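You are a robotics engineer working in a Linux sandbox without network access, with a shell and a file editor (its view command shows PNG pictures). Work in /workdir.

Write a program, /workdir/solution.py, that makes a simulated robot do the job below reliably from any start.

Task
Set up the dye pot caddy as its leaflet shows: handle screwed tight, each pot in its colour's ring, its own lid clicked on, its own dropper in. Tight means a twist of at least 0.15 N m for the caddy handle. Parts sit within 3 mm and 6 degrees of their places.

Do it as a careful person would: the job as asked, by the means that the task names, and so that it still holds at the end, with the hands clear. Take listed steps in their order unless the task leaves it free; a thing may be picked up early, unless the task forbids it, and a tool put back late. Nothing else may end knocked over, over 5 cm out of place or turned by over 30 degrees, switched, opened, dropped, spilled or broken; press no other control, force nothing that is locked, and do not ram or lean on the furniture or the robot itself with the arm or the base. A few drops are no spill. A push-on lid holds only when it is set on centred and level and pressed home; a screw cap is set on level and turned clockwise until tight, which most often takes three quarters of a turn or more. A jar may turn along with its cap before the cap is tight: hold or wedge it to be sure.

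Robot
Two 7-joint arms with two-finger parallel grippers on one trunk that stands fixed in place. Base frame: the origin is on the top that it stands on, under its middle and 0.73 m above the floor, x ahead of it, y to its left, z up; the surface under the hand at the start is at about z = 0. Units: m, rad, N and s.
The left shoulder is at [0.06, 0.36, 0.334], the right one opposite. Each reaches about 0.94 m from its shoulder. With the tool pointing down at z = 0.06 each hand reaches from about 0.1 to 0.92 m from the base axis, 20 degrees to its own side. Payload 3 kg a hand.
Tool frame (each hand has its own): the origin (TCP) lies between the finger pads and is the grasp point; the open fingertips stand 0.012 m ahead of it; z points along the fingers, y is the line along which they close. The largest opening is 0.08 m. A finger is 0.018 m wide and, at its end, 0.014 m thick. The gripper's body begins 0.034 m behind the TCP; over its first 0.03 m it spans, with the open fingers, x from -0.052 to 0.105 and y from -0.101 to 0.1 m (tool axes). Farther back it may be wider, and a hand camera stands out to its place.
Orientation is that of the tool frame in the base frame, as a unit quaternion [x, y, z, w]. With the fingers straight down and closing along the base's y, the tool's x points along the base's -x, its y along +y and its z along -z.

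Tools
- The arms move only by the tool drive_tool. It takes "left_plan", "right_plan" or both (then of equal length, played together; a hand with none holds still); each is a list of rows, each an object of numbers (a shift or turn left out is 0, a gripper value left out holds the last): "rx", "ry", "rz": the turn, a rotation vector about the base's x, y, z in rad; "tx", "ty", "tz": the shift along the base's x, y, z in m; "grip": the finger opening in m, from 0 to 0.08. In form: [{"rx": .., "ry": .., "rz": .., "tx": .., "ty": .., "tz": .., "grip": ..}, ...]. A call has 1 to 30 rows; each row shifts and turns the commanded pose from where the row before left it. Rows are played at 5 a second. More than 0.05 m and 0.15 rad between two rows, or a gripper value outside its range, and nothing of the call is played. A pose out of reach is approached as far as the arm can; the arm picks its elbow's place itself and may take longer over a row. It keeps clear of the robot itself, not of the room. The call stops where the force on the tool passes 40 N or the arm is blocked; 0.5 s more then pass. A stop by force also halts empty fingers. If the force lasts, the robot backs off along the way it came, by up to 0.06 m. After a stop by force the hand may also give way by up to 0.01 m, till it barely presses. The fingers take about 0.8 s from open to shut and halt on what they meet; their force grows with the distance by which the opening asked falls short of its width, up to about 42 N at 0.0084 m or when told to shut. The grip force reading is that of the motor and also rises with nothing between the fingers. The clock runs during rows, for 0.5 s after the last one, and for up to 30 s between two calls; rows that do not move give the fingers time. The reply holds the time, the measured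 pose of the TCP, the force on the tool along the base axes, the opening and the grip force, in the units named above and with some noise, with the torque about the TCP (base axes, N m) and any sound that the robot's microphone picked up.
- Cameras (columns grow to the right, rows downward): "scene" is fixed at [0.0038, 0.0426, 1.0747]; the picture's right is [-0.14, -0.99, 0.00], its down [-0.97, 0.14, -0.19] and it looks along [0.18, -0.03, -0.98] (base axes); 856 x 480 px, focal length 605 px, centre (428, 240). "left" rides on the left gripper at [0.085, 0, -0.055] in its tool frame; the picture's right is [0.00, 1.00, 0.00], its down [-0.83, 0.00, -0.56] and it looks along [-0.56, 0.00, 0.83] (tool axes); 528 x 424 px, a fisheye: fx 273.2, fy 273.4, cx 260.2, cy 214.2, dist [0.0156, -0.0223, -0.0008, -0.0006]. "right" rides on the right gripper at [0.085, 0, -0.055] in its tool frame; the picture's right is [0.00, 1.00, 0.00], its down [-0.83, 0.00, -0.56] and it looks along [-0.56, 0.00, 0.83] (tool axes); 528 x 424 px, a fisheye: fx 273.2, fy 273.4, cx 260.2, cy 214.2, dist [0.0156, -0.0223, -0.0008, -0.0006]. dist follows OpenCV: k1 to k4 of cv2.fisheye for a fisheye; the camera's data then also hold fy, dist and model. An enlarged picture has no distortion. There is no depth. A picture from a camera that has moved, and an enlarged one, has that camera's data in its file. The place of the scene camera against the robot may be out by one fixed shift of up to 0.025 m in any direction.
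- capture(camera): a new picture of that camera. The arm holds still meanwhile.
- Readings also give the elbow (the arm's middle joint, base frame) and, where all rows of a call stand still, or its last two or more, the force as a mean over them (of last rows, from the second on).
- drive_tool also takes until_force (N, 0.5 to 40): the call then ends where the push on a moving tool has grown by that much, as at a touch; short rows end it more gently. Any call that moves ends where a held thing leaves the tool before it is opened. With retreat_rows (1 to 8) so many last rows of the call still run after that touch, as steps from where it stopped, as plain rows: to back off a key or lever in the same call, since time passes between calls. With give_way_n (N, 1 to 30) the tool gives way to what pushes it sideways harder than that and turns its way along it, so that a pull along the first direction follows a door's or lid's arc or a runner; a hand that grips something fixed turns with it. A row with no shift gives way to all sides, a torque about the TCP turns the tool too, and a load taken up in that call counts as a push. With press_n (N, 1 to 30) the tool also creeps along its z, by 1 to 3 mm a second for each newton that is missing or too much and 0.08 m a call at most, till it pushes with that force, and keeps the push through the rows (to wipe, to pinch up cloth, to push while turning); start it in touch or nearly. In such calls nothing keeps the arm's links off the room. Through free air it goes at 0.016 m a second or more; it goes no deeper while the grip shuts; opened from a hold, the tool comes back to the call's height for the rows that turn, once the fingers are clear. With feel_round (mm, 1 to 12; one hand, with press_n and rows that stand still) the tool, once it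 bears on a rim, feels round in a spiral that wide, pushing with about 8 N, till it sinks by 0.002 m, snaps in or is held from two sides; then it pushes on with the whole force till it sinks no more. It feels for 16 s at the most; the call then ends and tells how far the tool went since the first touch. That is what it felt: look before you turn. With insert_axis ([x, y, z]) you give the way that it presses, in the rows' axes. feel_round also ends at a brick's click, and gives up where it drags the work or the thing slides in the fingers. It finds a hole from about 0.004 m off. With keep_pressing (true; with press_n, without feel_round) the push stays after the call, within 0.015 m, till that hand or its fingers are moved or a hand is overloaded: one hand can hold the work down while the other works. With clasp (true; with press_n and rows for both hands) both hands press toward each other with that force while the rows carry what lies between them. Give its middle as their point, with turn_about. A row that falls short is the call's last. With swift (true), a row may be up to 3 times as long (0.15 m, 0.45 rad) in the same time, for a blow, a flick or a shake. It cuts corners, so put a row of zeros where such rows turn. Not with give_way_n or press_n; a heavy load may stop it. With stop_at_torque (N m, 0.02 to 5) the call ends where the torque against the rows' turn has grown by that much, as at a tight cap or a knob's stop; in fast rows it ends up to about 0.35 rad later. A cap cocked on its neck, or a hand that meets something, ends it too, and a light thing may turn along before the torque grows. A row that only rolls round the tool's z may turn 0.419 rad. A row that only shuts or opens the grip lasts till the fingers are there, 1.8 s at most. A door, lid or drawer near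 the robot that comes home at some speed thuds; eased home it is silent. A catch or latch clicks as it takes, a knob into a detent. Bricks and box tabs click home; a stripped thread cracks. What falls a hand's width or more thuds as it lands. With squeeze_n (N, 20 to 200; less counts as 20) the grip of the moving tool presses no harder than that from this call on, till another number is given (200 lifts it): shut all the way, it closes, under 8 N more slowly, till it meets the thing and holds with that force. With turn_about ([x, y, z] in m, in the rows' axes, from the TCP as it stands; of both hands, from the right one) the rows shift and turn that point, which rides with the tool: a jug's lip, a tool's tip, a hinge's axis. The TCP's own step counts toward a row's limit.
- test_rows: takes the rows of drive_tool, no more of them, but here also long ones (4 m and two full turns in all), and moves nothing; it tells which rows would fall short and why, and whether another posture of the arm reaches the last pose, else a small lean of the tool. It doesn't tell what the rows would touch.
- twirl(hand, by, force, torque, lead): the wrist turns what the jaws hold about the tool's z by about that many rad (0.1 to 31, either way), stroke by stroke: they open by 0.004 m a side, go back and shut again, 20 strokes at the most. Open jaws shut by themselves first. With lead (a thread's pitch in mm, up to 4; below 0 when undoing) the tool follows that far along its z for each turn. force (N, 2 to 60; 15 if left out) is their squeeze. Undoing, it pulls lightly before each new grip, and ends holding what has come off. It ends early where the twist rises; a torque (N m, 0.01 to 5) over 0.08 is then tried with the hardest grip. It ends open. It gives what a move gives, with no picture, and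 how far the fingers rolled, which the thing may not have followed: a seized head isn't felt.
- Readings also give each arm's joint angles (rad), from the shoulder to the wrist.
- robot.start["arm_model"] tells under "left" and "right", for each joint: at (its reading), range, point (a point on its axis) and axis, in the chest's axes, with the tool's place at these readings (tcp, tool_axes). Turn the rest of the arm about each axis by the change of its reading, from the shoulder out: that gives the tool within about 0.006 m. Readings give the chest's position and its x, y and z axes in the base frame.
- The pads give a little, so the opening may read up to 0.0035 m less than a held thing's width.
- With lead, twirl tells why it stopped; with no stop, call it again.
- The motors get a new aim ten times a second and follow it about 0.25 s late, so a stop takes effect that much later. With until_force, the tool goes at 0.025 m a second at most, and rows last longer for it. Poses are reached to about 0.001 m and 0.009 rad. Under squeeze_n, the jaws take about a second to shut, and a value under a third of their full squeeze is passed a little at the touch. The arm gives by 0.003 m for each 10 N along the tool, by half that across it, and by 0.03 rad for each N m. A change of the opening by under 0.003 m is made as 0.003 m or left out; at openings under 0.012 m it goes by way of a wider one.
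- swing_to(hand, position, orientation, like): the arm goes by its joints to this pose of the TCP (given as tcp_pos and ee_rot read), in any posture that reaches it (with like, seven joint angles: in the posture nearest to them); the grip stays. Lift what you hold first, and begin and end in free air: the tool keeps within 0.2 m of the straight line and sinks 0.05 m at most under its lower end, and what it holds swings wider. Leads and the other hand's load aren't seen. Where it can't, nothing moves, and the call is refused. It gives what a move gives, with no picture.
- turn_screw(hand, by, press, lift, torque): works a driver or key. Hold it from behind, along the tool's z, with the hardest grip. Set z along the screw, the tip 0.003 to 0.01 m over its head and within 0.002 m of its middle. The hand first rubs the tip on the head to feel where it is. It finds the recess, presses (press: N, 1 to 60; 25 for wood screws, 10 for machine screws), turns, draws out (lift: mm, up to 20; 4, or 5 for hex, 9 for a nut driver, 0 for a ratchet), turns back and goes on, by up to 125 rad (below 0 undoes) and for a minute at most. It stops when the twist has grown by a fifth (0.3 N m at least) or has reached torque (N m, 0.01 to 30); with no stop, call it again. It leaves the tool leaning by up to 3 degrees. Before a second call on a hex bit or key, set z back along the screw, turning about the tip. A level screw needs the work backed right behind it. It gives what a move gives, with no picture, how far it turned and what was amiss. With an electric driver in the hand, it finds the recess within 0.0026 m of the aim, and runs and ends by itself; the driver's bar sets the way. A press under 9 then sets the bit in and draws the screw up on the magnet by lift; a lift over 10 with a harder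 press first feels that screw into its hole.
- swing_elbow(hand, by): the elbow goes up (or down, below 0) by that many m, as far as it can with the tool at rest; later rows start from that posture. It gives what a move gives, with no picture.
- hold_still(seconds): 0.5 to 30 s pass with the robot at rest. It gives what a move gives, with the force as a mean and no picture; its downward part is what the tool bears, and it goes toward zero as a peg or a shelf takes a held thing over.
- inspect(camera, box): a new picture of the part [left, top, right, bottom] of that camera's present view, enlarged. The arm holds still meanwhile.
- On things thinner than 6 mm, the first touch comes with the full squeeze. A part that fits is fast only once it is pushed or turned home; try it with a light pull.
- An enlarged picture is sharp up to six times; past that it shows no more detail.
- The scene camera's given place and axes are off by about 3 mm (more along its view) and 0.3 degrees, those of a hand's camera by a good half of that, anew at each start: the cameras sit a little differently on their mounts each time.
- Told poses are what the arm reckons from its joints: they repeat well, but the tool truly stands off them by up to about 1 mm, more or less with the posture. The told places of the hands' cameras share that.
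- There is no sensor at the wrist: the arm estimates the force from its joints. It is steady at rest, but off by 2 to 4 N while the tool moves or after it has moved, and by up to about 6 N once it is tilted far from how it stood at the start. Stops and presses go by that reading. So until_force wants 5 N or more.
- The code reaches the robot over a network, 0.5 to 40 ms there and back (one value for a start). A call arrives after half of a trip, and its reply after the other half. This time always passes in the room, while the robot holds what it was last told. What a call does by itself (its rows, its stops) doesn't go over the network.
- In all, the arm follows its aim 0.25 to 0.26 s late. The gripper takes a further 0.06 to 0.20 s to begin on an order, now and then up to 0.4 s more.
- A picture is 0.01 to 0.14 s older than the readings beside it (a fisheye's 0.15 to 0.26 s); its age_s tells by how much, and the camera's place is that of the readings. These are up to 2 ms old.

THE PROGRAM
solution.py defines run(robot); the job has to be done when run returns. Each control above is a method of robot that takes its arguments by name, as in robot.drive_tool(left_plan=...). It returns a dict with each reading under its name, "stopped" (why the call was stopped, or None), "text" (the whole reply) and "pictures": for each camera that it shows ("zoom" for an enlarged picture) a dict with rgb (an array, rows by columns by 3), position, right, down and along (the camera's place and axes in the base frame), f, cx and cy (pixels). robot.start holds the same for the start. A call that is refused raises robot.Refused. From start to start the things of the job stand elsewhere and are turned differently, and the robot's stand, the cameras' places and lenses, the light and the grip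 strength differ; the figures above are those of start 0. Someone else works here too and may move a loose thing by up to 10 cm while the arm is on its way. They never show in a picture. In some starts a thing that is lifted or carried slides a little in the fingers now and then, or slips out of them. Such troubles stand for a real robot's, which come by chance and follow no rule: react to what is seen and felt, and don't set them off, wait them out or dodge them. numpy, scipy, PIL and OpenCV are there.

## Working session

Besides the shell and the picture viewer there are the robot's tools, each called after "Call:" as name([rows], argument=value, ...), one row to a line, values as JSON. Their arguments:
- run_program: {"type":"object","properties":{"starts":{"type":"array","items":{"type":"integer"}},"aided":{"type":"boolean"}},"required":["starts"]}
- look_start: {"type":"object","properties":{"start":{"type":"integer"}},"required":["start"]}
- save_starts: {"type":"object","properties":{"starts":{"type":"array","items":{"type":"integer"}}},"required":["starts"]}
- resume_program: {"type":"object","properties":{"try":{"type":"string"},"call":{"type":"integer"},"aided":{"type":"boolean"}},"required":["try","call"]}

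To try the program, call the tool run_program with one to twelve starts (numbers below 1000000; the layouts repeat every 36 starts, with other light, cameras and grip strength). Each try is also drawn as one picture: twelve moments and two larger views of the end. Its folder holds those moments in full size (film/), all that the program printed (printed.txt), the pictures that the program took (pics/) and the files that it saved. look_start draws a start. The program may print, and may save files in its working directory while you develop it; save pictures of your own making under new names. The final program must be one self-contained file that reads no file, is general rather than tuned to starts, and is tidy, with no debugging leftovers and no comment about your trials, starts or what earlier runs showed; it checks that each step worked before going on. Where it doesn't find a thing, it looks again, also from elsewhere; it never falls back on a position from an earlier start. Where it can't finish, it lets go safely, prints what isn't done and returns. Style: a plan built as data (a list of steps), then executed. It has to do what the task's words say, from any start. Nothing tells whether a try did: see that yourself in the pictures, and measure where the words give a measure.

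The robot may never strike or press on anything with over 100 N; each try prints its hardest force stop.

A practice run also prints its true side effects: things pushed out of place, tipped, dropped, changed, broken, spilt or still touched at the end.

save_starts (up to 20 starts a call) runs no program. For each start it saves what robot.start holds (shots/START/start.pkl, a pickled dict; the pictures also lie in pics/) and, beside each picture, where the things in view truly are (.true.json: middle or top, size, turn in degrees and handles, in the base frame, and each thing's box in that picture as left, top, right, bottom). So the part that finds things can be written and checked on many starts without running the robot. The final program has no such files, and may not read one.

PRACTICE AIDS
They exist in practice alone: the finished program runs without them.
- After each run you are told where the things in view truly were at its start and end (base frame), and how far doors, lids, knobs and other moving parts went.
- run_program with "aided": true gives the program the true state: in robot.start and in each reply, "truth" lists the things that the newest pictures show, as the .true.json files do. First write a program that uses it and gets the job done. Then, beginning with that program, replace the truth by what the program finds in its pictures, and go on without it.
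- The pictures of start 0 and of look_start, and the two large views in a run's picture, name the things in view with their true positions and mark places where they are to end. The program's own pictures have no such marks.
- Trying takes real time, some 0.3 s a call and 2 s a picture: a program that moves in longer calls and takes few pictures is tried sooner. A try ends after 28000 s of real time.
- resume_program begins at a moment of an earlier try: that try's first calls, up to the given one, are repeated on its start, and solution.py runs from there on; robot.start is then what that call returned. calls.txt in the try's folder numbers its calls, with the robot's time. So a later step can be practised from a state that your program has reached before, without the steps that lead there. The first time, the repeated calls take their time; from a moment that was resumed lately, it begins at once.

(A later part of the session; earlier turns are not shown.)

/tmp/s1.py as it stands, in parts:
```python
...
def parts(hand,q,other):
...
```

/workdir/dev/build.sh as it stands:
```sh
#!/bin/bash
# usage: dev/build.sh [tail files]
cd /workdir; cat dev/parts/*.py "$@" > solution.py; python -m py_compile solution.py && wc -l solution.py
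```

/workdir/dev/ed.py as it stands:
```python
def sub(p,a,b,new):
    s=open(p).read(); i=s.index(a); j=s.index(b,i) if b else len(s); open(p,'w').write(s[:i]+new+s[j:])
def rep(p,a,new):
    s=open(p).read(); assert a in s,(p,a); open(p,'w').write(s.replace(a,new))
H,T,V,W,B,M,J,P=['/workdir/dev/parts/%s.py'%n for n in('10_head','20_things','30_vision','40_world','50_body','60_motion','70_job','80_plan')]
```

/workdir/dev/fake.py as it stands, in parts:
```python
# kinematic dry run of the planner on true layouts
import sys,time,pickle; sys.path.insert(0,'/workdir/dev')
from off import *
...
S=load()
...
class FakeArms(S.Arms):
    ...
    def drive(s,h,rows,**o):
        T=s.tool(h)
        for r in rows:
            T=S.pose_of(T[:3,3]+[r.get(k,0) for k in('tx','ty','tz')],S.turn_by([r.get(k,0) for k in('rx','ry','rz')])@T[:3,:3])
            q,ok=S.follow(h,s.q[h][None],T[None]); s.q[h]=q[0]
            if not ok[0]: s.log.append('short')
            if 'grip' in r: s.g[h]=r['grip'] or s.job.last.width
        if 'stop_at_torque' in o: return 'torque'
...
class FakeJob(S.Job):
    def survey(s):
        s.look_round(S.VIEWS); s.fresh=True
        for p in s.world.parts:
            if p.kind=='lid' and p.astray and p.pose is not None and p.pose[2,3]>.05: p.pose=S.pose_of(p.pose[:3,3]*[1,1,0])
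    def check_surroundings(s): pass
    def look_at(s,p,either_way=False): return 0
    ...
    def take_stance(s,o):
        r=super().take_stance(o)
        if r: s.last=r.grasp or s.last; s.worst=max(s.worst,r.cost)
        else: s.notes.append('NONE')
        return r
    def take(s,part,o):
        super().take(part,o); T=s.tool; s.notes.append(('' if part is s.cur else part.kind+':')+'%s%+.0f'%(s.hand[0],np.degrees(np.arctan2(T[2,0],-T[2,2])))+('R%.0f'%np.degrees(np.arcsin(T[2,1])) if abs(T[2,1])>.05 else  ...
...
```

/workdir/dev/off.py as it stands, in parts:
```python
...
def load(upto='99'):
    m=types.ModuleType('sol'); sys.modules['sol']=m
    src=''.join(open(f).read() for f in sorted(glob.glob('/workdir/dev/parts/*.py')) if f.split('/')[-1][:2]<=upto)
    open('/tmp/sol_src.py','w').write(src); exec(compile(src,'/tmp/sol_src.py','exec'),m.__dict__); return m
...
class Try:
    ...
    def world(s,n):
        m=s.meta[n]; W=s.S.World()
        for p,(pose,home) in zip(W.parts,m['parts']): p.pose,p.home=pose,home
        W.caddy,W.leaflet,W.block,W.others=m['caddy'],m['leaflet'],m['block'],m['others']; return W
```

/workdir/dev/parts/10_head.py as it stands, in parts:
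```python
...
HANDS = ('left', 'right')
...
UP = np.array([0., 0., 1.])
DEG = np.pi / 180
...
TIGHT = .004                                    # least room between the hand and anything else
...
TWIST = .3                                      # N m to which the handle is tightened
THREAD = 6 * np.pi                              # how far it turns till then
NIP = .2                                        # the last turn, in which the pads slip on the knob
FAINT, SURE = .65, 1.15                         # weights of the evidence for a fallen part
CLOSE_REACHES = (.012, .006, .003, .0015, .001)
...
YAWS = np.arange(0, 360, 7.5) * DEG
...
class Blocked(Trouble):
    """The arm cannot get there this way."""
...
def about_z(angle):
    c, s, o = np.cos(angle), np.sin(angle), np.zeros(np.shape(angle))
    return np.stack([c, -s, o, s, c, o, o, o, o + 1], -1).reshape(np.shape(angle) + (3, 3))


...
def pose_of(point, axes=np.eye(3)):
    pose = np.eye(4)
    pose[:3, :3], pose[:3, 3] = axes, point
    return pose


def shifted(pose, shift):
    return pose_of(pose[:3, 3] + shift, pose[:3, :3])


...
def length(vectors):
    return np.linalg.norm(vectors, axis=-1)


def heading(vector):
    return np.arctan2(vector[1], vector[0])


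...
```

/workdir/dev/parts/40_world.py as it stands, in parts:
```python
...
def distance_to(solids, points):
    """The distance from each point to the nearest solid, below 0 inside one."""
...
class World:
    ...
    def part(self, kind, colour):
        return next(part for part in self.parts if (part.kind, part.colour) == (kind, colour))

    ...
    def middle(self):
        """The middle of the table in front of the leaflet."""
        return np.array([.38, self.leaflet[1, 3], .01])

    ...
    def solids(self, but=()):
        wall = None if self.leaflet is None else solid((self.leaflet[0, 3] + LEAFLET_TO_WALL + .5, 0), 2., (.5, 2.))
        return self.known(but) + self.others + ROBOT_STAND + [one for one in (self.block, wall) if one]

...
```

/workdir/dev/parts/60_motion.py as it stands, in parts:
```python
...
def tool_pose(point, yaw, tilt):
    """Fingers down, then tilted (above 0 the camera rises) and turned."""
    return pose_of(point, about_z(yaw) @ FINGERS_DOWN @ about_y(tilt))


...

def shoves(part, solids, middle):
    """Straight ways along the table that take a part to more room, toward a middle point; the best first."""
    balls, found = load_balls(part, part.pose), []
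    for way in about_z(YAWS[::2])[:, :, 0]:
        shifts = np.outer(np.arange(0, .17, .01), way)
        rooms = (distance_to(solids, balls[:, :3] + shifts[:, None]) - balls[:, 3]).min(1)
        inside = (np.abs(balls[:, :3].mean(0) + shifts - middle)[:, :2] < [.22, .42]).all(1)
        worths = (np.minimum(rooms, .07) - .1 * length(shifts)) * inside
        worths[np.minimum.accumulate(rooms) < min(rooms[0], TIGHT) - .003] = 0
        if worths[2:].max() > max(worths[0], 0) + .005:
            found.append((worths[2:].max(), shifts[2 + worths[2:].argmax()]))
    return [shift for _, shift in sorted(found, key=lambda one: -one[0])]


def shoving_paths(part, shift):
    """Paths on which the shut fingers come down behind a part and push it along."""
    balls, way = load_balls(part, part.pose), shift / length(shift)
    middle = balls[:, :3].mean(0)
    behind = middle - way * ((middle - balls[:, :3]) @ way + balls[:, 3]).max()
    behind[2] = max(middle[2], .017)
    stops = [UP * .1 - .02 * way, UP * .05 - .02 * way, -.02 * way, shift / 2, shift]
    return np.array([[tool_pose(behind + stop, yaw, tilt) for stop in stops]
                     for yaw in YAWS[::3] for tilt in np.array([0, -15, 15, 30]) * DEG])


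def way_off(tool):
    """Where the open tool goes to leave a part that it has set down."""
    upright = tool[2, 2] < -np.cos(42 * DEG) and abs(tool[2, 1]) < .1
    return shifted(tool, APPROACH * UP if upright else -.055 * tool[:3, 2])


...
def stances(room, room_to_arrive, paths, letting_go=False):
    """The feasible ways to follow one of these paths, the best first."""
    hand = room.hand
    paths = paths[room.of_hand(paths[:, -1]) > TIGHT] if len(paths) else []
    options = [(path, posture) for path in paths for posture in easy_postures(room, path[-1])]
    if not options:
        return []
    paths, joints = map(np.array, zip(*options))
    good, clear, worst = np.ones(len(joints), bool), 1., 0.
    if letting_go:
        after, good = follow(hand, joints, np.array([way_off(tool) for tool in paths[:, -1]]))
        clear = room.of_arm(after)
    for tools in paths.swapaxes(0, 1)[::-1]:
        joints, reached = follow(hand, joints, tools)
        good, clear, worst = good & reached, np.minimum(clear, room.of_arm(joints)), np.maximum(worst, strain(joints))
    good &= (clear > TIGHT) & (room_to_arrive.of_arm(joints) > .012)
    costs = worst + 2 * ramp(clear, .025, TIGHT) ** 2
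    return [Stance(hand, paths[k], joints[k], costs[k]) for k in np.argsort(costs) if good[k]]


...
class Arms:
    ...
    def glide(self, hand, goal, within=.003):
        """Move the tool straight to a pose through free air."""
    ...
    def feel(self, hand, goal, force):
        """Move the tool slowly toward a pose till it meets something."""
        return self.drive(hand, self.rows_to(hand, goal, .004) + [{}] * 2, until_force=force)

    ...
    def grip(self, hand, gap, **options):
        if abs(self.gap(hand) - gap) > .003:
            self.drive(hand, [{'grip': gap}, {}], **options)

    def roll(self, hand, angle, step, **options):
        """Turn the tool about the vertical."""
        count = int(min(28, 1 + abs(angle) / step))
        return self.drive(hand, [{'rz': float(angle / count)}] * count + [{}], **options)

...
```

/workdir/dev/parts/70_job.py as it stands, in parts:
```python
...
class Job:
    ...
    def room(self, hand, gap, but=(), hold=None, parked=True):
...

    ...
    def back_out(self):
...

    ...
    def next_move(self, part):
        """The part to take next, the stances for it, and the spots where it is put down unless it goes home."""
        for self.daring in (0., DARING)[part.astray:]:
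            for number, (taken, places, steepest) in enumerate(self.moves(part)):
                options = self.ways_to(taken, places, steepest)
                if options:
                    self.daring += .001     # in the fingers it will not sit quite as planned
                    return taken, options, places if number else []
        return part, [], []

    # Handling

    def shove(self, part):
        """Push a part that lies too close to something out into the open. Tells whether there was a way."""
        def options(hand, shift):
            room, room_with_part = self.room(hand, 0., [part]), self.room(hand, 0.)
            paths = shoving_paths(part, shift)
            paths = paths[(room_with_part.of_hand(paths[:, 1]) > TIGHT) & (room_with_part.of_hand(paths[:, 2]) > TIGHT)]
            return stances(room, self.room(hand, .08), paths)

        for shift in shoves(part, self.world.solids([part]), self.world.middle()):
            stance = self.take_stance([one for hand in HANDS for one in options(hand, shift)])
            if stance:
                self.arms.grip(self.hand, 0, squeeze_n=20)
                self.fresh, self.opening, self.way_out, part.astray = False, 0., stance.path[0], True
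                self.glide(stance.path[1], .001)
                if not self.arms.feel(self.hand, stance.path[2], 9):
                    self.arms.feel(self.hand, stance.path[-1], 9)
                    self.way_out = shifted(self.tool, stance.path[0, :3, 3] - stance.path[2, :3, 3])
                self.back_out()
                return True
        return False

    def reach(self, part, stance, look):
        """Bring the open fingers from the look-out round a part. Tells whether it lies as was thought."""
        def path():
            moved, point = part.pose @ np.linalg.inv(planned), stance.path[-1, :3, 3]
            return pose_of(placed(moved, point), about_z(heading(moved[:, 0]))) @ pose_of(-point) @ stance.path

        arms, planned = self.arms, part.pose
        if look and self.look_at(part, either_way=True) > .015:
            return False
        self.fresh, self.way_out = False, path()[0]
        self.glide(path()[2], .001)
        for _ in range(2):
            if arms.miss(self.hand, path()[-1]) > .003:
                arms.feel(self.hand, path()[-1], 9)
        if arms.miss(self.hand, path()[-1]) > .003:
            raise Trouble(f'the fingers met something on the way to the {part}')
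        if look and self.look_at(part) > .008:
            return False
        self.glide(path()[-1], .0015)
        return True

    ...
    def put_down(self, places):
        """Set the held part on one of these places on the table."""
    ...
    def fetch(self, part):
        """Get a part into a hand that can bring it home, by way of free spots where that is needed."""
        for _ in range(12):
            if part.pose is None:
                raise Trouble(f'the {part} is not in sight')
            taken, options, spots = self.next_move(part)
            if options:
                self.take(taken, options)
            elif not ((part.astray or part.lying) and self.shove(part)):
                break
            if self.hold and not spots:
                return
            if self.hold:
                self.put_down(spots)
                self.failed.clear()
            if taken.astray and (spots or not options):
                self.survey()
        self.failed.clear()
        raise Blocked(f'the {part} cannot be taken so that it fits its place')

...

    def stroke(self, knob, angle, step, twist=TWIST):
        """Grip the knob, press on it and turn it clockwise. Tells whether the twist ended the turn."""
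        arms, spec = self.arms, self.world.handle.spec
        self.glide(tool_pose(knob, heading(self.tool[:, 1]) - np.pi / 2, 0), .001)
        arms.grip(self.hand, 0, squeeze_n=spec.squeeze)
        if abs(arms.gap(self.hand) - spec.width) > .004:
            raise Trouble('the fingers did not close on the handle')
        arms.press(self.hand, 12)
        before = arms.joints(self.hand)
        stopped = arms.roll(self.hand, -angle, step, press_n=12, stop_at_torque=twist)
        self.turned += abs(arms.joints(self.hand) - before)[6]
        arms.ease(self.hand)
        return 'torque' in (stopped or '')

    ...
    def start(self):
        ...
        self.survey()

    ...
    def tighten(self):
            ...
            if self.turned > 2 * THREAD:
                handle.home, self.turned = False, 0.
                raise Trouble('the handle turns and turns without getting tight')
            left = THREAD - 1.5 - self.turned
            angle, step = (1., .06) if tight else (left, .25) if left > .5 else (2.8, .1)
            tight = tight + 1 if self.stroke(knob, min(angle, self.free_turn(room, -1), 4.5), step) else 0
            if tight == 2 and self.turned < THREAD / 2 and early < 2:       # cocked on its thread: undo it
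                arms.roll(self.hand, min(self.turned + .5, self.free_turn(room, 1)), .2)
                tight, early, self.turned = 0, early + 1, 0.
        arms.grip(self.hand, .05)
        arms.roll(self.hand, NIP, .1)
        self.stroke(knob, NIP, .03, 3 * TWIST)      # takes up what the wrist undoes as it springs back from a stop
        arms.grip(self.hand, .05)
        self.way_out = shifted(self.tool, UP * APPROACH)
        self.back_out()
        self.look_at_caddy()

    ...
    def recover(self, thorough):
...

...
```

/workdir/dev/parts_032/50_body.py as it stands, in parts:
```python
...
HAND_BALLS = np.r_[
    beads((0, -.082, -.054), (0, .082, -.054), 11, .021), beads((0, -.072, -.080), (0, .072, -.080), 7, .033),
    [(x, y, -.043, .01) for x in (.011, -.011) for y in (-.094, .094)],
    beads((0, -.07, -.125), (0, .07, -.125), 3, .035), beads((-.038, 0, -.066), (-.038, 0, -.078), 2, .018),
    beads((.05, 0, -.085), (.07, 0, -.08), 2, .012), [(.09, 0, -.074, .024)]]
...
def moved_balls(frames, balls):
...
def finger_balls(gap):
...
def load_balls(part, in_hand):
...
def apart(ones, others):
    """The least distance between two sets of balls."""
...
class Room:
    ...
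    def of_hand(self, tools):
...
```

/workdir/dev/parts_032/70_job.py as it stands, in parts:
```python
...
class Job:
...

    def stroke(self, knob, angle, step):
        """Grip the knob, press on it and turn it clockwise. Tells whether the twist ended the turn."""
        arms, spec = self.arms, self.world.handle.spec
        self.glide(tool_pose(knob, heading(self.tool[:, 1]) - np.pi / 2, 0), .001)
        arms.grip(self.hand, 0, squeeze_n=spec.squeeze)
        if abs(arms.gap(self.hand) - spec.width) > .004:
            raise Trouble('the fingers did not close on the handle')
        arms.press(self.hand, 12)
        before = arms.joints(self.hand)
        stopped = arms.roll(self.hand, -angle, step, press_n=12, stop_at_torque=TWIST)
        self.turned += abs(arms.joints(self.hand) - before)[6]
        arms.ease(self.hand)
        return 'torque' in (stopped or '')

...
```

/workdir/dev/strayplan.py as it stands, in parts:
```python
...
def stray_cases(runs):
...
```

```bash
cd /workdir; cat > /tmp/e.py <<'E'
import sys; sys.path.insert(0,'/workdir/dev')
from ed import *
sub(J,"    def shove(self, part):","    def reach(",'''    def shove(self, part):
        """Push a part that lies too close to something out into the open. Tells whether there was a way."""
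        def options(hand, shift):
            paths, room_with_part = shoving_paths(part, shift), self.room(hand, 0.)
            clear = np.minimum(room_with_part.of_hand(paths[:, 1]), room_with_part.of_hand(paths[:, 2])) > TIGHT
            return stances(self.room(hand, 0., [part]), self.room(hand, .08), paths[clear])

        shifts = shoves(part, self.world.solids([part]), self.world.middle())
        stance = next(filter(None, (self.take_stance(options(HANDS[0], shift) + options(HANDS[1], shift))
                                    for shift in shifts)), None)
        if stance:
            self.arms.grip(self.hand, 0, squeeze_n=20)
            self.opening, self.way_out, part.astray = 0., stance.path[0], True
            self.glide(stance.path[1], .001)
            if not self.arms.feel(self.hand, stance.path[2], 9):
                self.arms.feel(self.hand, stance.path[-1], 9)
                self.way_out = shifted(self.tool, stance.path[0, :3, 3] - stance.path[2, :3, 3])
            self.back_out()
            self.survey()
        return bool(stance)

''')
sub(J,"            if options:\n                self.take(taken","        self.failed.clear()\n        raise Blocked(f'the {part} cannot be taken",'''            if options:
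                self.take(taken, options)
            elif not ((part.lying or part.kind == 'lid') and self.shove(part)):
                break
            if self.hold and not spots:
                return
            if self.hold:
                self.put_down(spots)
                self.failed.clear()
                if taken.astray:
                    self.survey()
''')
rep('/workdir/dev/fake.py',"    def check_surroundings(s): pass","""    def shove(s,p):
        sv=s.survey; s.survey=lambda:None; fe=s.arms.feel; goals=[]
        s.arms.feel=lambda h,g,f:(goals.append(g),fe(h,g,f))[1]
        r=super().shove(p); s.survey=sv; s.arms.feel=fe
        if r:
            d=goals[1][:3,3]-goals[0][:3,3]; d-=.02*d/S.length(d); p.pose=S.shifted(p.pose,d); s.notes.append('SHOVE%s'%d[:2].round(2))
        return r
    def check_surroundings(s): pass""")
E
python /tmp/e.py; export OMP_NUM_THREADS=1; (timeout 560 python dev/strayplan.py dropper,pot,handle,lid runs/029_start9 runs/029_start4 runs/029_start0 runs/029_start1 > /tmp/a.txt 2>&1 &  timeout 560 python dev/strayplan.py dropper,pot,handle,lid runs/029_start11 runs/029_start13 runs/029_start15 runs/029_start18 > /tmp/b.txt 2>&1; wait); cat /tmp/a.txt /tmp/b.txt | grep -E 'SHOVE|FAIL|lid|Error|File'; cat /tmp/a.txt /tmp/b.txt | wc -l
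```

```text
t9 g lid [0.441 0.185 0.029] lean 66 NONE,NONE FAIL annot be taken so that it fits its place 4s
t9 g dropper [0.505 0.138 0.01 ] lean 92  FAIL annot be taken so that it fits its place 2s
t9 b dropper [0.538 0.439 0.012] lean 103 NONE,NONE,NONE,NONE,NONE FAIL annot be taken so that it fits its place 1s
t4 r dropper [0.577 0.122 0.012] lean 89 NONE,NONE,NONE,NONE,NONE,NONE,NONE FAIL annot be taken so that it fits its place 1s
t4 b dropper [0.559 0.105 0.012] lean 93 NONE,NONE,NONE,NONE,NONE,NONE,NONE,NONE FAIL annot be taken so that it fits its place 1s
t1 r lid [0.287 0.197 0.013] lean 177 l-32,r+10 ok 13s
11 g dropper [0.468 0.076 0.011] lean 92 NONE,NONE,NONE,NONE,NONE FAIL annot be taken so that it fits its place 1s
13 r lid [0.313 0.215 0.013] lean 179 lid:r+0,NONE,NONE,NONE,NONE,NONE,NONE,NONE,NONE,NONE FAIL annot be taken so that it fits its place 11s
13 b dropper [0.435 0.166 0.011] lean 89 NONE,NONE,NONE,NONE,NONE,NONE FAIL annot be taken so that it fits its place 1s
15 r dropper [0.427 0.254 0.01 ] lean 91  FAIL annot be taken so that it fits its place 1s
18 y lid [ 0.354 -0.151  0.012] lean 176 l-34,NONE,NONE,NONE,NONE,NONE,NONE,NONE,NONE,NONE,NONE,NONE,NONE,NONE,NONE,NONE,NONE,NONE,NONE,NONE,NONE,NONE,NONE,r-10 ok 14s
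18 g lid [ 0.257 -0.032  0.037] lean 157 lid:l-0,NONE,NONE,NONE,NONE,NONE,NONE,NONE,NONE,NONE,NONE FAIL annot be taken so that it fits its place 8s
18 r dropper [0.447 0.169 0.014] lean 102 NONE,NONE,NONE,NONE,NONE,NONE,NONE,NONE,NONE,NONE,NONE FAIL annot be taken so that it fits its place 1s
32
```

```bash
cd /workdir; export OMP_NUM_THREADS=1; python dev/strayplot.py 9:g:lid 9:g:dropper 9:b:dropper 4:r:dropper 4:b:dropper 11:g:dropper 13:b:dropper 15:r:dropper 18:r:dropper 13:r:lid 18:g:lid 18:y:lid; cat /tmp/a.txt /tmp/b.txt | grep -v -E 'FAIL|lid \[' | sed 's/NONE,//g'
```

```text
t9 w handle [0.439 0.246 0.03 ] lean 103 r+45,r+0 ok 6s
t0 w handle [ 0.387 -0.41   0.02 ] lean 92 r+25,r+10 ok 8s
t0 y dropper [0.507 0.329 0.01 ] lean 90 l-25 ok 2s
t1 w handle [ 0.472 -0.339  0.021] lean 92 r+35,r-0 ok 6s
t1 r dropper [0.481 0.165 0.052] lean 87 l-0,l+25 ok 3s
t1 y dropper [0.383 0.211 0.013] lean 88 l+25 ok 1s
11 w handle [ 0.498 -0.473  0.019] lean 92 r-25,r-0 ok 7s
11 r dropper [0.206 0.019 0.01 ] lean 91 l+35,r+35 ok 3s
11 y dropper [0.331 0.199 0.019] lean 131 r+45,r+35 ok 5s
13 w handle [ 0.582 -0.238  0.021] lean 92 l+45,l+0 ok 6s
13 r dropper [0.454 0.074 0.089] lean 46 l+45 ok 1s
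13 g dropper [0.431 0.269 0.012] lean 89 l+12,l+35 ok 3s
15 w handle [ 0.391 -0.144  0.021] lean 92 l+12,r-25R-15,r+0 ok 14s
15 y pot [0.321 0.039 0.042] lean 48 l-25,r+45 ok 4s
15 g pot [0.147 0.102 0.025] lean 89 r+12,r+45 ok 7s
15 b pot [0.241 0.297 0.025] lean 78 r+0,r+45 ok 4s
15 y dropper [ 0.388 -0.107  0.01 ] lean 92 l+25 ok 1s
18 w handle [ 0.449 -0.188  0.019] lean 92 l-25,l-10 ok 6s
18 y dropper [0.387 0.483 0.012] lean 88 l+45 ok 1s
```

View /tmp/m.png

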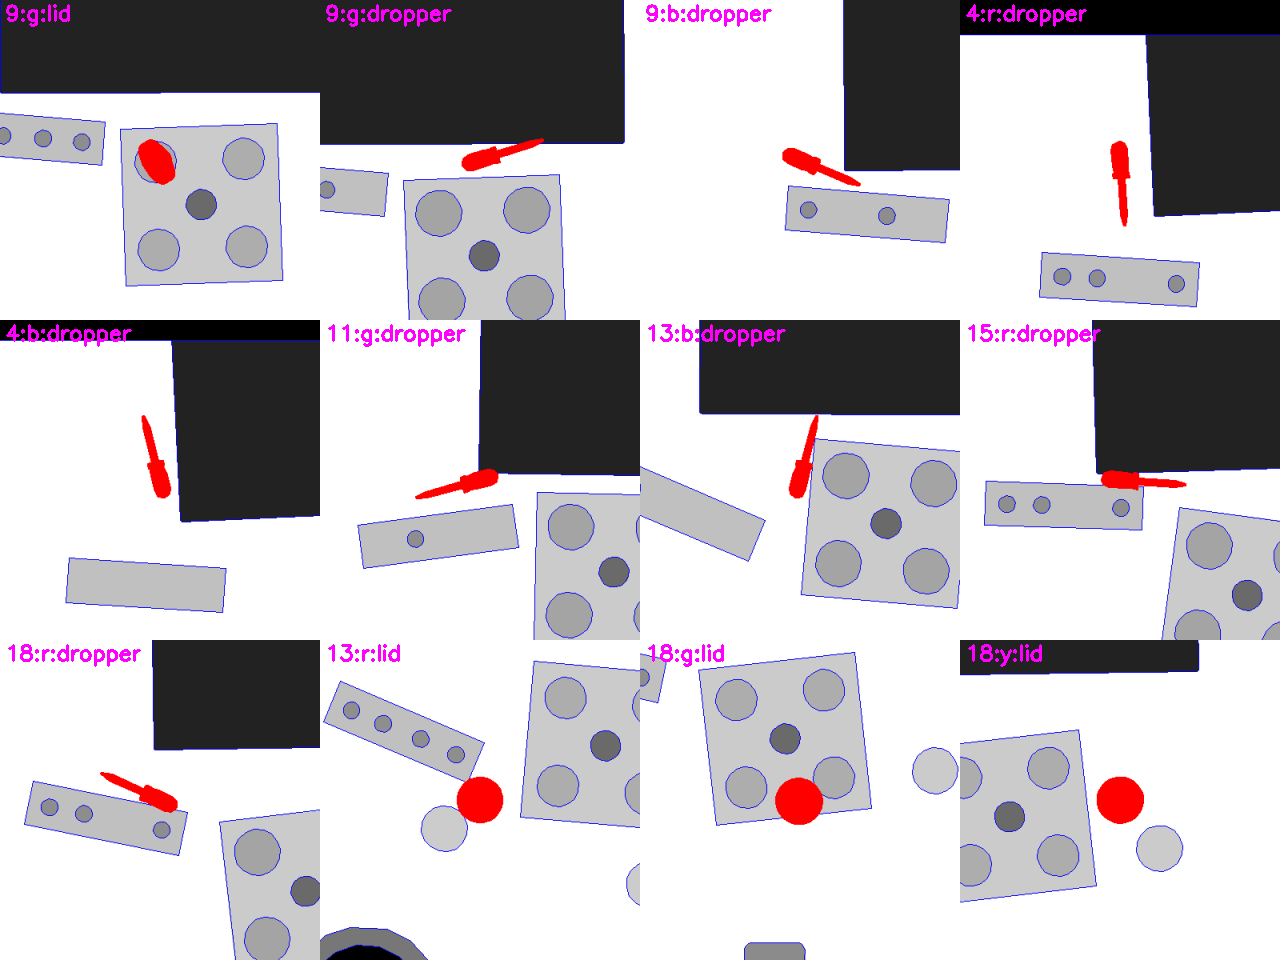

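```bash
cd /workdir; cat > /tmp/e.py <<'E'
import sys; sys.path.insert(0,'/workdir/dev')
from ed import *
sub(M,"def shoves(part","def way_off(",'''def shoves(part, solids, middle):
    """Pushes that take a part, or one end of it, to more room near the table's middle: where they start and end."""
    balls, found = load_balls(part, part.pose), []
    for point, way in itertools.product(balls[::3, :3], about_z(YAWS[::2])[:, :, 0]):
        pushed = balls[np.abs(np.cross(balls[:, :3] - point, way)[:, 2]) < .025]
        shifts = np.outer(np.arange(0, .15, .01), way)
        rooms = distance_to(solids, pushed[:, :3] + shifts[:, None]) - pushed[:, 3]
        gains = (np.minimum(rooms, .08) - np.minimum(rooms[0], .08)).sum(1) / len(balls)
        gains[np.minimum.accumulate(rooms.min(1)) < min(rooms[0].min(), TIGHT) - .003] = 0
        gains[(np.abs(point + shifts - middle)[:, :2] > [.24, .42]).any(1)] = 0
        behind = point - way * ((point - pushed[:, :3]) @ way + pushed[:, 3]).max()
        behind[2] = max(point[2], .016)
        found += [(gain, behind - .016 * way, behind + shift) for gain, shift in zip(gains[3::3], shifts[3::3])]
    return [ends for gain, *ends in sorted(found, key=lambda one: -one[0]) if gain > .004]


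def shoving_paths(part, start, end):
    """Paths on which the shut fingers come down beside a part and push it along."""
    tools = np.array([tool_pose(0, yaw, tilt) for yaw in YAWS[::2] for tilt in np.array([0, -15, 15, -30, 30]) * DEG])
    paths = tools[:, None] + [pose_of(stop) - np.eye(4) for stop in (start + UP * .1, start + UP * .05, start, end)]
    hands = moved_balls(paths[:, 2], np.r_[finger_balls(0), HAND_BALLS])
    return paths[apart(hands, load_balls(part, part.pose)) > .002]


''')
sub(J,"        def options(hand, shift):","        if stance:\n            self.arms.grip(self.hand, 0, squeeze_n=20)",'''        def options(paths):
            return [one for hand in HANDS
                    for one in stances(self.room(hand, 0., [part]), self.room(hand, .08), paths)]

        pushes = (shoving_paths(part, *ends) for ends in shoves(part, self.world.solids([part]), self.world.middle()))
        stance = next(filter(None, map(self.take_stance, filter(None, map(options, pushes)))), None)
''')
rep(M,"    paths = paths[room.of_hand(paths[:, -1]) > TIGHT] if len(paths) else []\n","""    for stop in (-1, -2):
        paths = paths[room.of_hand(paths[:, stop]) > TIGHT] if len(paths) else []
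""")
rep('/workdir/dev/fake.py',"d-=.02*d/S.length(d)","d-=.016*d/S.length(d)")
E
python /tmp/e.py; export OMP_NUM_THREADS=1; (timeout 560 python dev/strayplan.py dropper runs/029_start9 runs/029_start4 runs/029_start0 runs/029_start1 > /tmp/a.txt 2>&1 &  timeout 560 python dev/strayplan.py dropper runs/029_start11 runs/029_start13 runs/029_start15 runs/029_start18 > /tmp/b.txt 2>&1; wait); cat /tmp/a.txt /tmp/b.txt | grep -E 'SHOVE|FAIL|lid|Error|File'
```

```text
t9 g dropper [0.505 0.138 0.01 ] lean 92  FAIL annot be taken so that it fits its place 2s
t9 b dropper [0.538 0.439 0.012] lean 103  FAIL annot be taken so that it fits its place 3s
  File "/workdir/dev/strayplan.py", line 29, in <module>
  File "/workdir/dev/strayplan.py", line 11, in plan
  File "/tmp/sol_src.py", line 1869, in fit_part
  File "/tmp/sol_src.py", line 1804, in fetch
    elif not ((part.lying or part.kind == 'lid') and self.shove(part)):
  File "/workdir/dev/fake.py", line 47, in shove
  File "/tmp/sol_src.py", line 1696, in shove
  File "/tmp/sol_src.py", line 1286, in grip
  File "/workdir/dev/fake.py", line 35, in drive
AttributeError: 'NoneType' object has no attribute 'width'
11 g dropper [0.468 0.076 0.011] lean 92  FAIL annot be taken so that it fits its place 2s
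13 b dropper [0.435 0.166 0.011] lean 89  FAIL annot be taken so that it fits its place 2s
15 r dropper [0.427 0.254 0.01 ] lean 91  FAIL annot be taken so that it fits its place 1s
  File "/workdir/dev/strayplan.py", line 29, in <module>
  File "/workdir/dev/strayplan.py", line 11, in plan
  File "/tmp/sol_src.py", line 1869, in fit_part
  File "/tmp/sol_src.py", line 1804, in fetch
    elif not ((part.lying or part.kind == 'lid') and self.shove(part)):
  File "/workdir/dev/fake.py", line 47, in shove
  File "/tmp/sol_src.py", line 1696, in shove
  File "/tmp/sol_src.py", line 1286, in grip
  File "/workdir/dev/fake.py", line 35, in drive
AttributeError: 'NoneType' object has no attribute 'width'
```

```bash
cd /workdir; sed -i "s/s.g\[h\]=r\['grip'\] or s.job.last.width/s.g[h]=r['grip'] or (s.job.last.width if s.job.last else 0)/" dev/fake.py; cat > /tmp/d9.py <<'E'
import sys; sys.path.insert(0,'/workdir/dev')
from strayplan import *
np.set_printoptions(precision=3,suppress=True)
for spec in sys.argv[1:]:
  r,col=spec.split(':')
  for R,W,part,pose in stray_cases(['runs/029_start'+r]):
    if part.kind!='dropper' or part.colour[0]!=col: continue
    s=int(R.split('start')[1]); start=pickle.load(open(f'/workdir/shots/{s%36}/start.pkl','rb'))
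    class Rb: pass
    Rb.start=start; job=FakeJob(Rb); job.arms=FakeArms(start); job.arms.job=job; job.world=W; job.daring=S.DARING
    part.pose,part.astray,part.home=pose,True,False
    sh=S.shoves(part,W.solids([part]),W.middle()); room=job.room('left',0,[part]); out=[]
    for a,b in sh:
        P=S.shoving_paths(part,a,b)
        if len(P):
            c=np.minimum(room.of_hand(P[:,2]),room.of_hand(P[:,3])); k=c.argmax(); T=P[k,2]
            out.append((c[k],a,b-a,S.heading(T[:,1])/S.DEG-90,np.degrees(np.arctan2(T[2,0],-T[2,2]))))
    print(spec,len(sh),part.middle(pose))
    for o in sorted(out,key=lambda o:-o[0])[:3]: print('   %.4f %s %s yaw %.0f tilt %.0f'%o)
E
OMP_NUM_THREADS=1 python /tmp/d9.py 9:g 9:b 4:r 4:b 11:g 13:b 15:r 18:r
```

```text
9:g 6 [0.505 0.138 0.01 ]
   -0.0168 [0.541 0.119 0.016] [-0.035 -0.131  0.   ] yaw 0 tilt -15
   -0.0168 [0.541 0.119 0.016] [-0.027 -0.102  0.   ] yaw 0 tilt -15
   -0.0168 [0.541 0.119 0.016] [-0.02  -0.073  0.   ] yaw 0 tilt -15
9:b 62 [0.538 0.439 0.012]
   -0.0058 [0.525 0.353 0.02 ] [0.    0.076 0.   ] yaw -30 tilt 0
   -0.0063 [0.551 0.393 0.016] [-0.035  0.131  0.   ] yaw -75 tilt -15
   -0.0063 [0.551 0.393 0.016] [-0.027  0.102  0.   ] yaw -75 tilt -15
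4:r 80 [0.577 0.122 0.012]
   0.0059 [0.489 0.102 0.016] [0.096 0.096 0.   ] yaw 0 tilt 15
   0.0050 [0.494 0.099 0.016] [0.068 0.118 0.   ] yaw -255 tilt 15
   0.0017 [0.494 0.093 0.016] [0.092 0.053 0.   ] yaw -75 tilt -15
4:b 81 [0.559 0.105 0.012]
   -0.0048 [0.626 0.095 0.016] [-0.066  0.038  0.   ] yaw -90 tilt -30
   -0.0048 [0.626 0.095 0.016] [-0.092  0.053  0.   ] yaw -90 tilt -30
   -0.0048 [0.626 0.095 0.016] [-0.04   0.023  0.   ] yaw -90 tilt -30
11:g 63 [0.468 0.076 0.011]
   0.0026 [0.458 0.037 0.016] [0.    0.106 0.   ] yaw 15 tilt 0
   0.0026 [0.458 0.037 0.016] [0.    0.076 0.   ] yaw 15 tilt 0
   0.0026 [0.458 0.037 0.016] [0.    0.046 0.   ] yaw 15 tilt 0
13:b 64 [0.435 0.166 0.011]
   -0.0068 [0.489 0.124 0.016] [-0.038  0.066  0.   ] yaw 15 tilt 15
   -0.0068 [0.489 0.124 0.016] [-0.023  0.04   0.   ] yaw 15 tilt 15
   -0.0071 [0.516 0.129 0.016] [-0.068  0.118  0.   ] yaw -15 tilt -15
15:r 9 [0.427 0.254 0.01 ]
   -0.0227 [0.422 0.293 0.016] [ 0.    -0.076  0.   ] yaw -225 tilt 15
   -0.0259 [0.422 0.293 0.016] [ 0.    -0.136  0.   ] yaw -225 tilt 15
   -0.0286 [0.424 0.293 0.016] [ 0.    -0.076  0.   ] yaw -240 tilt 30
18:r 96 [0.447 0.169 0.014]
   0.0084 [0.448 0.129 0.03 ] [0.027 0.102 0.   ] yaw -15 tilt 30
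   0.0059 [0.448 0.129 0.03 ] [0.035 0.131 0.   ] yaw -15 tilt 30
   -0.0017 [0.462 0.249 0.03 ] [ 0.033 -0.033  0.   ] yaw -15 tilt 15
```

```bash
cd /workdir; mkdir -p dev/parts_shove; cp dev/parts/*.py dev/parts_shove/; cp dev/parts_032/*.py dev/parts/; cat > /tmp/e.py <<'E'
import sys; sys.path.insert(0,'/workdir/dev')
from ed import *
rep(H,"""THREAD = 6 * np.pi                              # how far it turns till then
""","""THREAD = 6 * np.pi                              # how far it turns till then
NIP = .2                                        # the last turn, in which the pads slip on the knob
""")
rep(J,"    def stroke(self, knob, angle, step):","    def stroke(self, knob, angle, step, twist=TWIST):")
rep(J,"press_n=12, stop_at_torque=TWIST)","press_n=12, stop_at_torque=twist)")
rep(J,"""                tight, early, self.turned = 0, early + 1, 0.
        arms.grip(self.hand, .05)
""","""                tight, early, self.turned = 0, early + 1, 0.
        arms.grip(self.hand, .05)
        arms.roll(self.hand, NIP, .1)
        self.stroke(knob, NIP, .03, 3 * TWIST)      # takes up what the wrist undoes as it springs back from a stop
        arms.grip(self.hand, .05)
""")
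sub('/workdir/dev/fake.py',"    def shove(s,p):","    def check_surroundings","")
E
python /tmp/e.py
awk '$1>=655 && $1<=700' runs/031_start1/log.txt | grep -v -E 'swing|capture|inspect' | cut -c1-230 | sed -E 's/ +/ /g'; ls runs/031_start1/*.pkl; sed -n 655,662p runs/031_start1/calls.txt; grep -c REFUSED <(awk '$1<=665' runs/031_start1/log.txt)
```

```text
 655 1044.8 look_at yellow lid moved 0.4 ERR [0.1 0.5 0.8] tilt 0 score 0.94
 656 1046.2 drive l [0 0 0 0 0 0] {'squeeze_n': 30} -> p [ 0.2655 -0.3199 0.028 ] F [-1. 0. 0.] gap 0.0167 
 657 1048.6 drive l [ 0.0058 0.0129 0.0787 0.0053 0.0044 -0.0046] -> p [ 0.2704 -0.3077 0.1065] F [-2. -0. -0.] gap 0.0167 
 658 1048.6 take True 
 660 1052.5 drive l [-0.0045 0.0317 0. 0. 0. 0. ] -> p [ 0.2446 -0.1192 0.1819] F [-0. -2. 0.] gap 0.0286 HEARD thud 
 661 1055.5 travel TROUBLE dropped
 661 1055.5 recover !!!!!!
 662 1056.6 drive l [0 0 0 0 0 0] -> p [ 0.2446 -0.1193 0.1818] F [-0. -2. 0.] gap 0.0396 
 663 1057.9 drive l [0 0 0 0 0 0] -> p [ 0.2446 -0.1193 0.1818] F [-0. -2. 0.] gap 0.0796 
 679 1076.5 drive r [0 0 0 0 0 0] -> p [ 0.2085 -0.8688 0.4965] F [0. 0. 2.] gap 0.0796 
 697 1104.4 trace yellow lid [ 0.246 -0.179 0.013] 3 w 2.50 lean 179 [ 0.247 -0.175 0.013] ERR [ 0.2 -0.7 1.7] tilt 180 85/58 91/71 90/74 97/152 74/29 0/0
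 697 1104.4 hunt yellow lid astray cpu 4.2
 697 1104.4 survey wH:H rP:H yP:H gP:H bP:H rL:H yL:[ 0.247 -0.175]L gL:[0.469 0.384] bL:[ 0.571 -0.311] rD:[0.479 0.171] yD:[0.474 0.264] gD:[0.48 0.123] bD:[0.477 0.221] caddy [0.2833 0.0489] 170.8 cpu 12.5
 697 1104.4 fit_part ========== yellow lid
 697 1104.4 take yellow lid 95 options
 698 1124.9 drive r [0 0 0 0 0 0] -> p [ 0.2466 -0.1087 0.2197] F [ 1. -1. 2.] gap 0.0706 
 700 1127.5 test_rows r 
 700 1127.5 take_stance right yaw -142 tilt -30 roll -1 cost 3.51 q [ 0.45 0.11 0.28 2.67 0.02 0.89 -3.09] 
runs/031_start1/pics.pkl
runs/031_start1/world031.pkl
runs/031_start1/world091.pkl
runs/031_start1/world1011.pkl
runs/031_start1/world1072.pkl
runs/031_start1/world1133.pkl
runs/031_start1/world1196.pkl
runs/031_start1/world1259.pkl
runs/031_start1/world163.pkl
runs/031_start1/world207.pkl
runs/031_start1/world252.pkl
runs/031_start1/world330.pkl
runs/031_start1/world350.pkl
runs/031_start1/world406.pkl
runs/031_start1/world453.pkl
runs/031_start1/world555.pkl
runs/031_start1/world576.pkl
runs/031_start1/world615.pkl
runs/031_start1/world643.pkl
runs/031_start1/world697.pkl
runs/031_start1/world751.pkl
runs/031_start1/world773.pkl
runs/031_start1/world864.pkl
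runs/031_start1/world883.pkl
runs/031_start1/world950.pkl
655 1044.8 s inspect
656 1046.2 s drive_tool
657 1048.6 s drive_tool
658 1048.7 s inspect
659 1051.2 s swing_to
660 1052.5 s drive_tool
661 1055.5 s hold_still
662 1056.6 s drive_tool
0
```

```bash
cd /workdir; cat > dev/mkresume.py <<'E'
# usage: mkresume.py worldfile part_index hand [only]  -> dev/tail_resume.py
import sys,pickle,base64,glob,os
d=pickle.load(open(sys.argv[1],'rb')); d['first']=pickle.load(open(sorted(glob.glob(os.path.dirname(sys.argv[1])+'/world*.pkl'))[0],'rb'))['others']
open('/workdir/dev/tail_resume.py','w').write(f'''
import base64 as _b64
_plan_for = plan_for
def plan_for(job):
    d = _pk.loads(_b64.b64decode({base64.b64encode(pickle.dumps(d))!r})); W = job.world; _S['job'] = job
    for p, (pose, home) in zip(W.parts, d['parts']): p.pose, p.home = pose, home
    W.caddy, W.leaflet, W.block, W.others, W.strangers = d['caddy'], d['leaflet'], d['block'], d['others'], d['first']
    part = W.parts[{sys.argv[2]}]; part.pose, part.astray, part.home = None, True, False; job.hand = '{sys.argv[3]}'
    plan = _plan_for(job); plan[0].action = lambda: job.recover(False)
    plan[1].done = plan[2].done = W.handle.home
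    return [s for s in plan if s.stage < 3 or str(part) in s.words] if {len(sys.argv) > 4} else plan
''')
E
python dev/mkresume.py runs/031_start1/world697.pkl 6 left only; dev/build.sh dev/tail.py dev/tail_resume.py
```

```text
2055 solution.py
```

Call:
resume_program(try="031_start1", call=661, aided=true)

```text
start 1: the program ran to its end; ended at 1246 s after 116 calls; force stops 0; side effects: none; picture: runs/036_start1/film.png
truly, at the start (base frame, m): pot caddy middle [0.283, 0.049, 0.019], turned 170.0 degrees; dye pot middle [0.435, -0.142, 0.029], turned 155.0 degrees; dropper middle [0.478, 0.171, 0.058], turned -89.0 degrees; dye pot middle [0.302, 0.287, 0.029], turned -133.0 degrees; dropper middle [0.475, 0.266, 0.058], turned -89.0 degrees; dye pot middle [0.342, -0.177, 0.029], turned -157.0 degrees; dropper middle [0.479, 0.123, 0.058], turned -89.0 degrees; dye pot middle [0.447, -0.012, 0.029], turned -106.0 degrees; dropper middle [0.476, 0.221, 0.058], turned -89.0 degrees; caddy handle middle [0.463, -0.306, 0.02], turned 85.0 degrees; pot lid middle [0.19, 0.243, 0.011], turned -55.0 degrees; pot lid middle [0.266, -0.32, 0.011], turned -76.0 degrees; pot lid middle [0.469, 0.385, 0.011], turned -103.0 degrees; pot lid middle [0.571, -0.31, 0.011], turned -165.0 degrees; dye pot caddy leaflet middle [0.624, -0.01, 0.133], turned -90.0 degrees; dropper block middle [0.476, 0.195, 0.02], turned -89.0 degrees
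truly, at the end (base frame, m): pot caddy middle [0.283, 0.05, 0.019], turned 171.0 degrees; dye pot middle [0.328, -0.013, 0.037], turned 169.0 degrees; dropper middle [0.478, 0.171, 0.058], turned -89.0 degrees; dye pot middle [0.22, 0.004, 0.037], turned -92.0 degrees; dropper middle [0.475, 0.266, 0.058], turned -89.0 degrees; dye pot middle [0.345, 0.095, 0.037], turned 134.0 degrees; dropper middle [0.479, 0.123, 0.058], turned -89.0 degrees; dye pot middle [0.237, 0.113, 0.037], turned 27.0 degrees; dropper middle [0.476, 0.221, 0.058], turned -89.0 degrees; caddy handle middle [0.283, 0.05, 0.091], turned 108.0 degrees; pot lid middle [0.328, -0.013, 0.068], turned -55.0 degrees; pot lid middle [0.22, 0.004, 0.068], turned 8.0 degrees; pot lid middle [0.469, 0.385, 0.011], turned -103.0 degrees; pot lid middle [0.571, -0.31, 0.011], turned -165.0 degrees
The caddy is set up.
```

```bash
cd /workdir; grep -v -E 'swing|capture|inspect|test_rows' runs/036_start1/log.txt | cut -c1-170 | sed -E 's/ +/ /g' | sed -n 6,60p
```

```text
 35 1102.0 survey wH:H rP:H yP:H gP:H bP:H rL:H yL:[ 0.247 -0.174]L gL:[0.469 0.385] bL:[ 0.572 -0.311] rD:[0.479 0.171] yD:[0.474 0.264] gD:[0.481 0.123] bD:[0.477 0.22
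 35 1102.0 fit_part ========== yellow lid
 35 1102.0 take yellow lid 242 options
 38 1129.9 drive l [0 0 0 0 0 0] -> p [0.2075 0.8693 0.4967] F [-2. 0. -2.] gap 0.0707 
 41 1134.6 take_stance left yaw -166 tilt -29 roll -1 cost 4.02 q [ 0.57 0.6 0.51 2.01 0.28 0.8 -2.09] 
 42 1136.1 drive l [-0.0173 -0.0028 -0.0314 0.0002 0.0022 0.0019] -> p [ 0.2687 -0.1694 0.058 ] F [-2. 1. 0.] gap 0.0707 
 43 1139.4 drive l [-0.0216 -0.0048 -0.0384 -0.0003 0.0022 -0. ] {'until_force': 9} -> p [ 0.2466 -0.1739 0.0195] F [-1. 1. 0.] gap 0.0707 
 44 1141.2 drive l [0 0 0 0 0 0] {'squeeze_n': 30} -> p [ 0.2467 -0.1739 0.0193] F [-0. 0. 0.] gap 0.057 
 45 1142.9 drive l [ 0.0387 0.0075 0.07 0.0043 -0.0036 -0.0012] -> p [ 0.2851 -0.1664 0.0896] F [-1. 0. -2.] gap 0.057 
 46 1142.9 take True 
 46 1142.9 put_down [ 0.389 -0.1709 0.06 ] lean 60
 49 1147.3 take_stance left yaw -180 tilt 91 roll 0 cost 2.80 q [ 1.27 0.56 0.05 2.05 -1.81 1.48 -0.52] 
 53 1150.6 drive l [ 0.0002 -0.0004 -0.1227 0.0001 -0.0035 -0.0001] -> p [ 0.3923 -0.1715 0.0719] F [-0. -5. -5.] gap 0.057 
 54 1151.9 drive l [ 0. 0.0008 -0.0005 -0.0028 0.005 -0.0029] -> p [ 0.3922 -0.1706 0.0714] F [-0. -5. -6.] gap 0.057 
 55 1153.8 drive l [ 0.0001 -0.0001 -0.017 -0.0017 -0.0021 0.003 ] {'until_force': 7} -> p [ 0.3924 -0.1704 0.0542] F [ 0. -2. -4.] gap 0.057 
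 56 1154.9 drive l [0 0 0 0 0 0] -> p [ 0.3924 -0.1704 0.0541] F [-0. -2. -5.] gap 0.07 
 57 1156.4 drive l [-0.055 0.0001 -0.0002 0. 0.0014 -0.0057] -> p [ 0.3377 -0.1707 0.0541] F [-1. -5. -6.] gap 0.07 
 58 1157.5 drive l [0 0 0 0 0 0] -> p [ 0.3377 -0.1707 0.0541] F [-1. -5. -6.] gap 0.0801 
 94 1207.8 trace yellow lid [ 0.383 -0.176 0.011] 4 w 2.64 lean 0 [ 0.381 -0.176 0.012] ERR [-0.6 -0. 1.3] tilt 0 
 94 1207.8 hunt yellow lid astray 
 94 1207.8 survey wH:H rP:H yP:H gP:H bP:H rL:H yL:[ 0.381 -0.176] gL:[0.469 0.385] bL:[ 0.572 -0.311] rD:[0.479 0.171] yD:[0.474 0.264] gD:[0.481 0.123] bD:[0.477 0.222
 94 1207.8 take yellow lid 1356 options
 95 1216.8 drive r [0 0 0 0 0 0] -> p [ 0.3826 -0.1064 0.2203] F [ 0. -1. 2.] gap 0.0309 
 97 1219.8 take_stance right yaw 22 tilt 10 roll 0 cost 0.83 q [0.43 0.03 0.08 2.71 0.03 0.58 0.09] 
 98 1221.3 drive r [ 0. 0.0006 -0.0358 -0.0009 0.0028 -0.0033] -> p [ 0.3809 -0.1759 0.0726] F [-1. -2. 3.] gap 0.0309 
 99 1224.6 drive r [ 0.0005 -0.0001 -0.0444 0.0002 0.0012 0.0049] {'until_force': 9} -> p [ 0.3814 -0.1761 0.0283] F [ 1. -1. 4.] gap 0.0309 
 100 1225.9 drive r [0 0 0 0 0 0] {'squeeze_n': 30} -> p [ 0.3814 -0.1761 0.0282] F [ 1. -1. 4.] gap 0.017 
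 101 1227.6 drive r [ 0. 0.0001 0.08 0.0019 -0.0007 -0.0034] -> p [ 0.3811 -0.1759 0.1081] F [ 2. -1. 0.] gap 0.017 
 102 1227.6 take True 
 104 1230.8 take_stance right yaw -189 tilt 10 roll -0 cost 0.28 q [ 1.01 -0.25 0.27 2.75 -0.18 0.61 -1.56] 
 108 1231.8 look_at_caddy [ 0.282 0.0496 -0.0003] 170.8 ERR [-1. -0.4 -0.3] tilt 0 yaw 171.0 score 0.93
 109 1233.2 drive r [ 0.0267 -0.004 0. -0.0033 0.0011 0. ] -> p [0.2191 0.0035 0.1952] F [-1. -0. 1.] gap 0.017 
 110 1235.2 drive r [-0.0003 0.0001 -0.0935 0.0023 -0.0033 -0. ] -> p [0.2185 0.0037 0.1015] F [-0. -1. 2.] gap 0.017 
 111 1236.8 drive r [ 0.0003 -0.0001 -0.0238 0.0028 0.0026 -0. ] {'until_force': 7} -> p [0.2184 0.0036 0.0859] F [1. 1. 2.] gap 0.017 STOP: stopped in row 6 (ri
 111 1236.8 seat True height 2.2 mm, off [-0.3 -0. ] 
 112 1238.2 drive r [0 0 0 0 0 0] -> p [0.2184 0.0037 0.0859] F [0. 0. 2.] gap 0.0309 
 113 1240.6 drive r [ 0. -0.0001 0.08 0. 0. 0. ] -> p [0.2187 0.0046 0.1666] F [-1. -2. 2.] gap 0.0309 
 114 1240.6 check_home ERR [-1.1 0.1 -0.3] tilt 0 score 0.93 0.51
 114 1240.6 fit_part done cpu 30.7
 114 1240.6 finish ==========
 116 1245.5 END cpu 43
```

```bash
cd /workdir; dev/build.sh dev/tail.py
```

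```text
2044 solution.py
```

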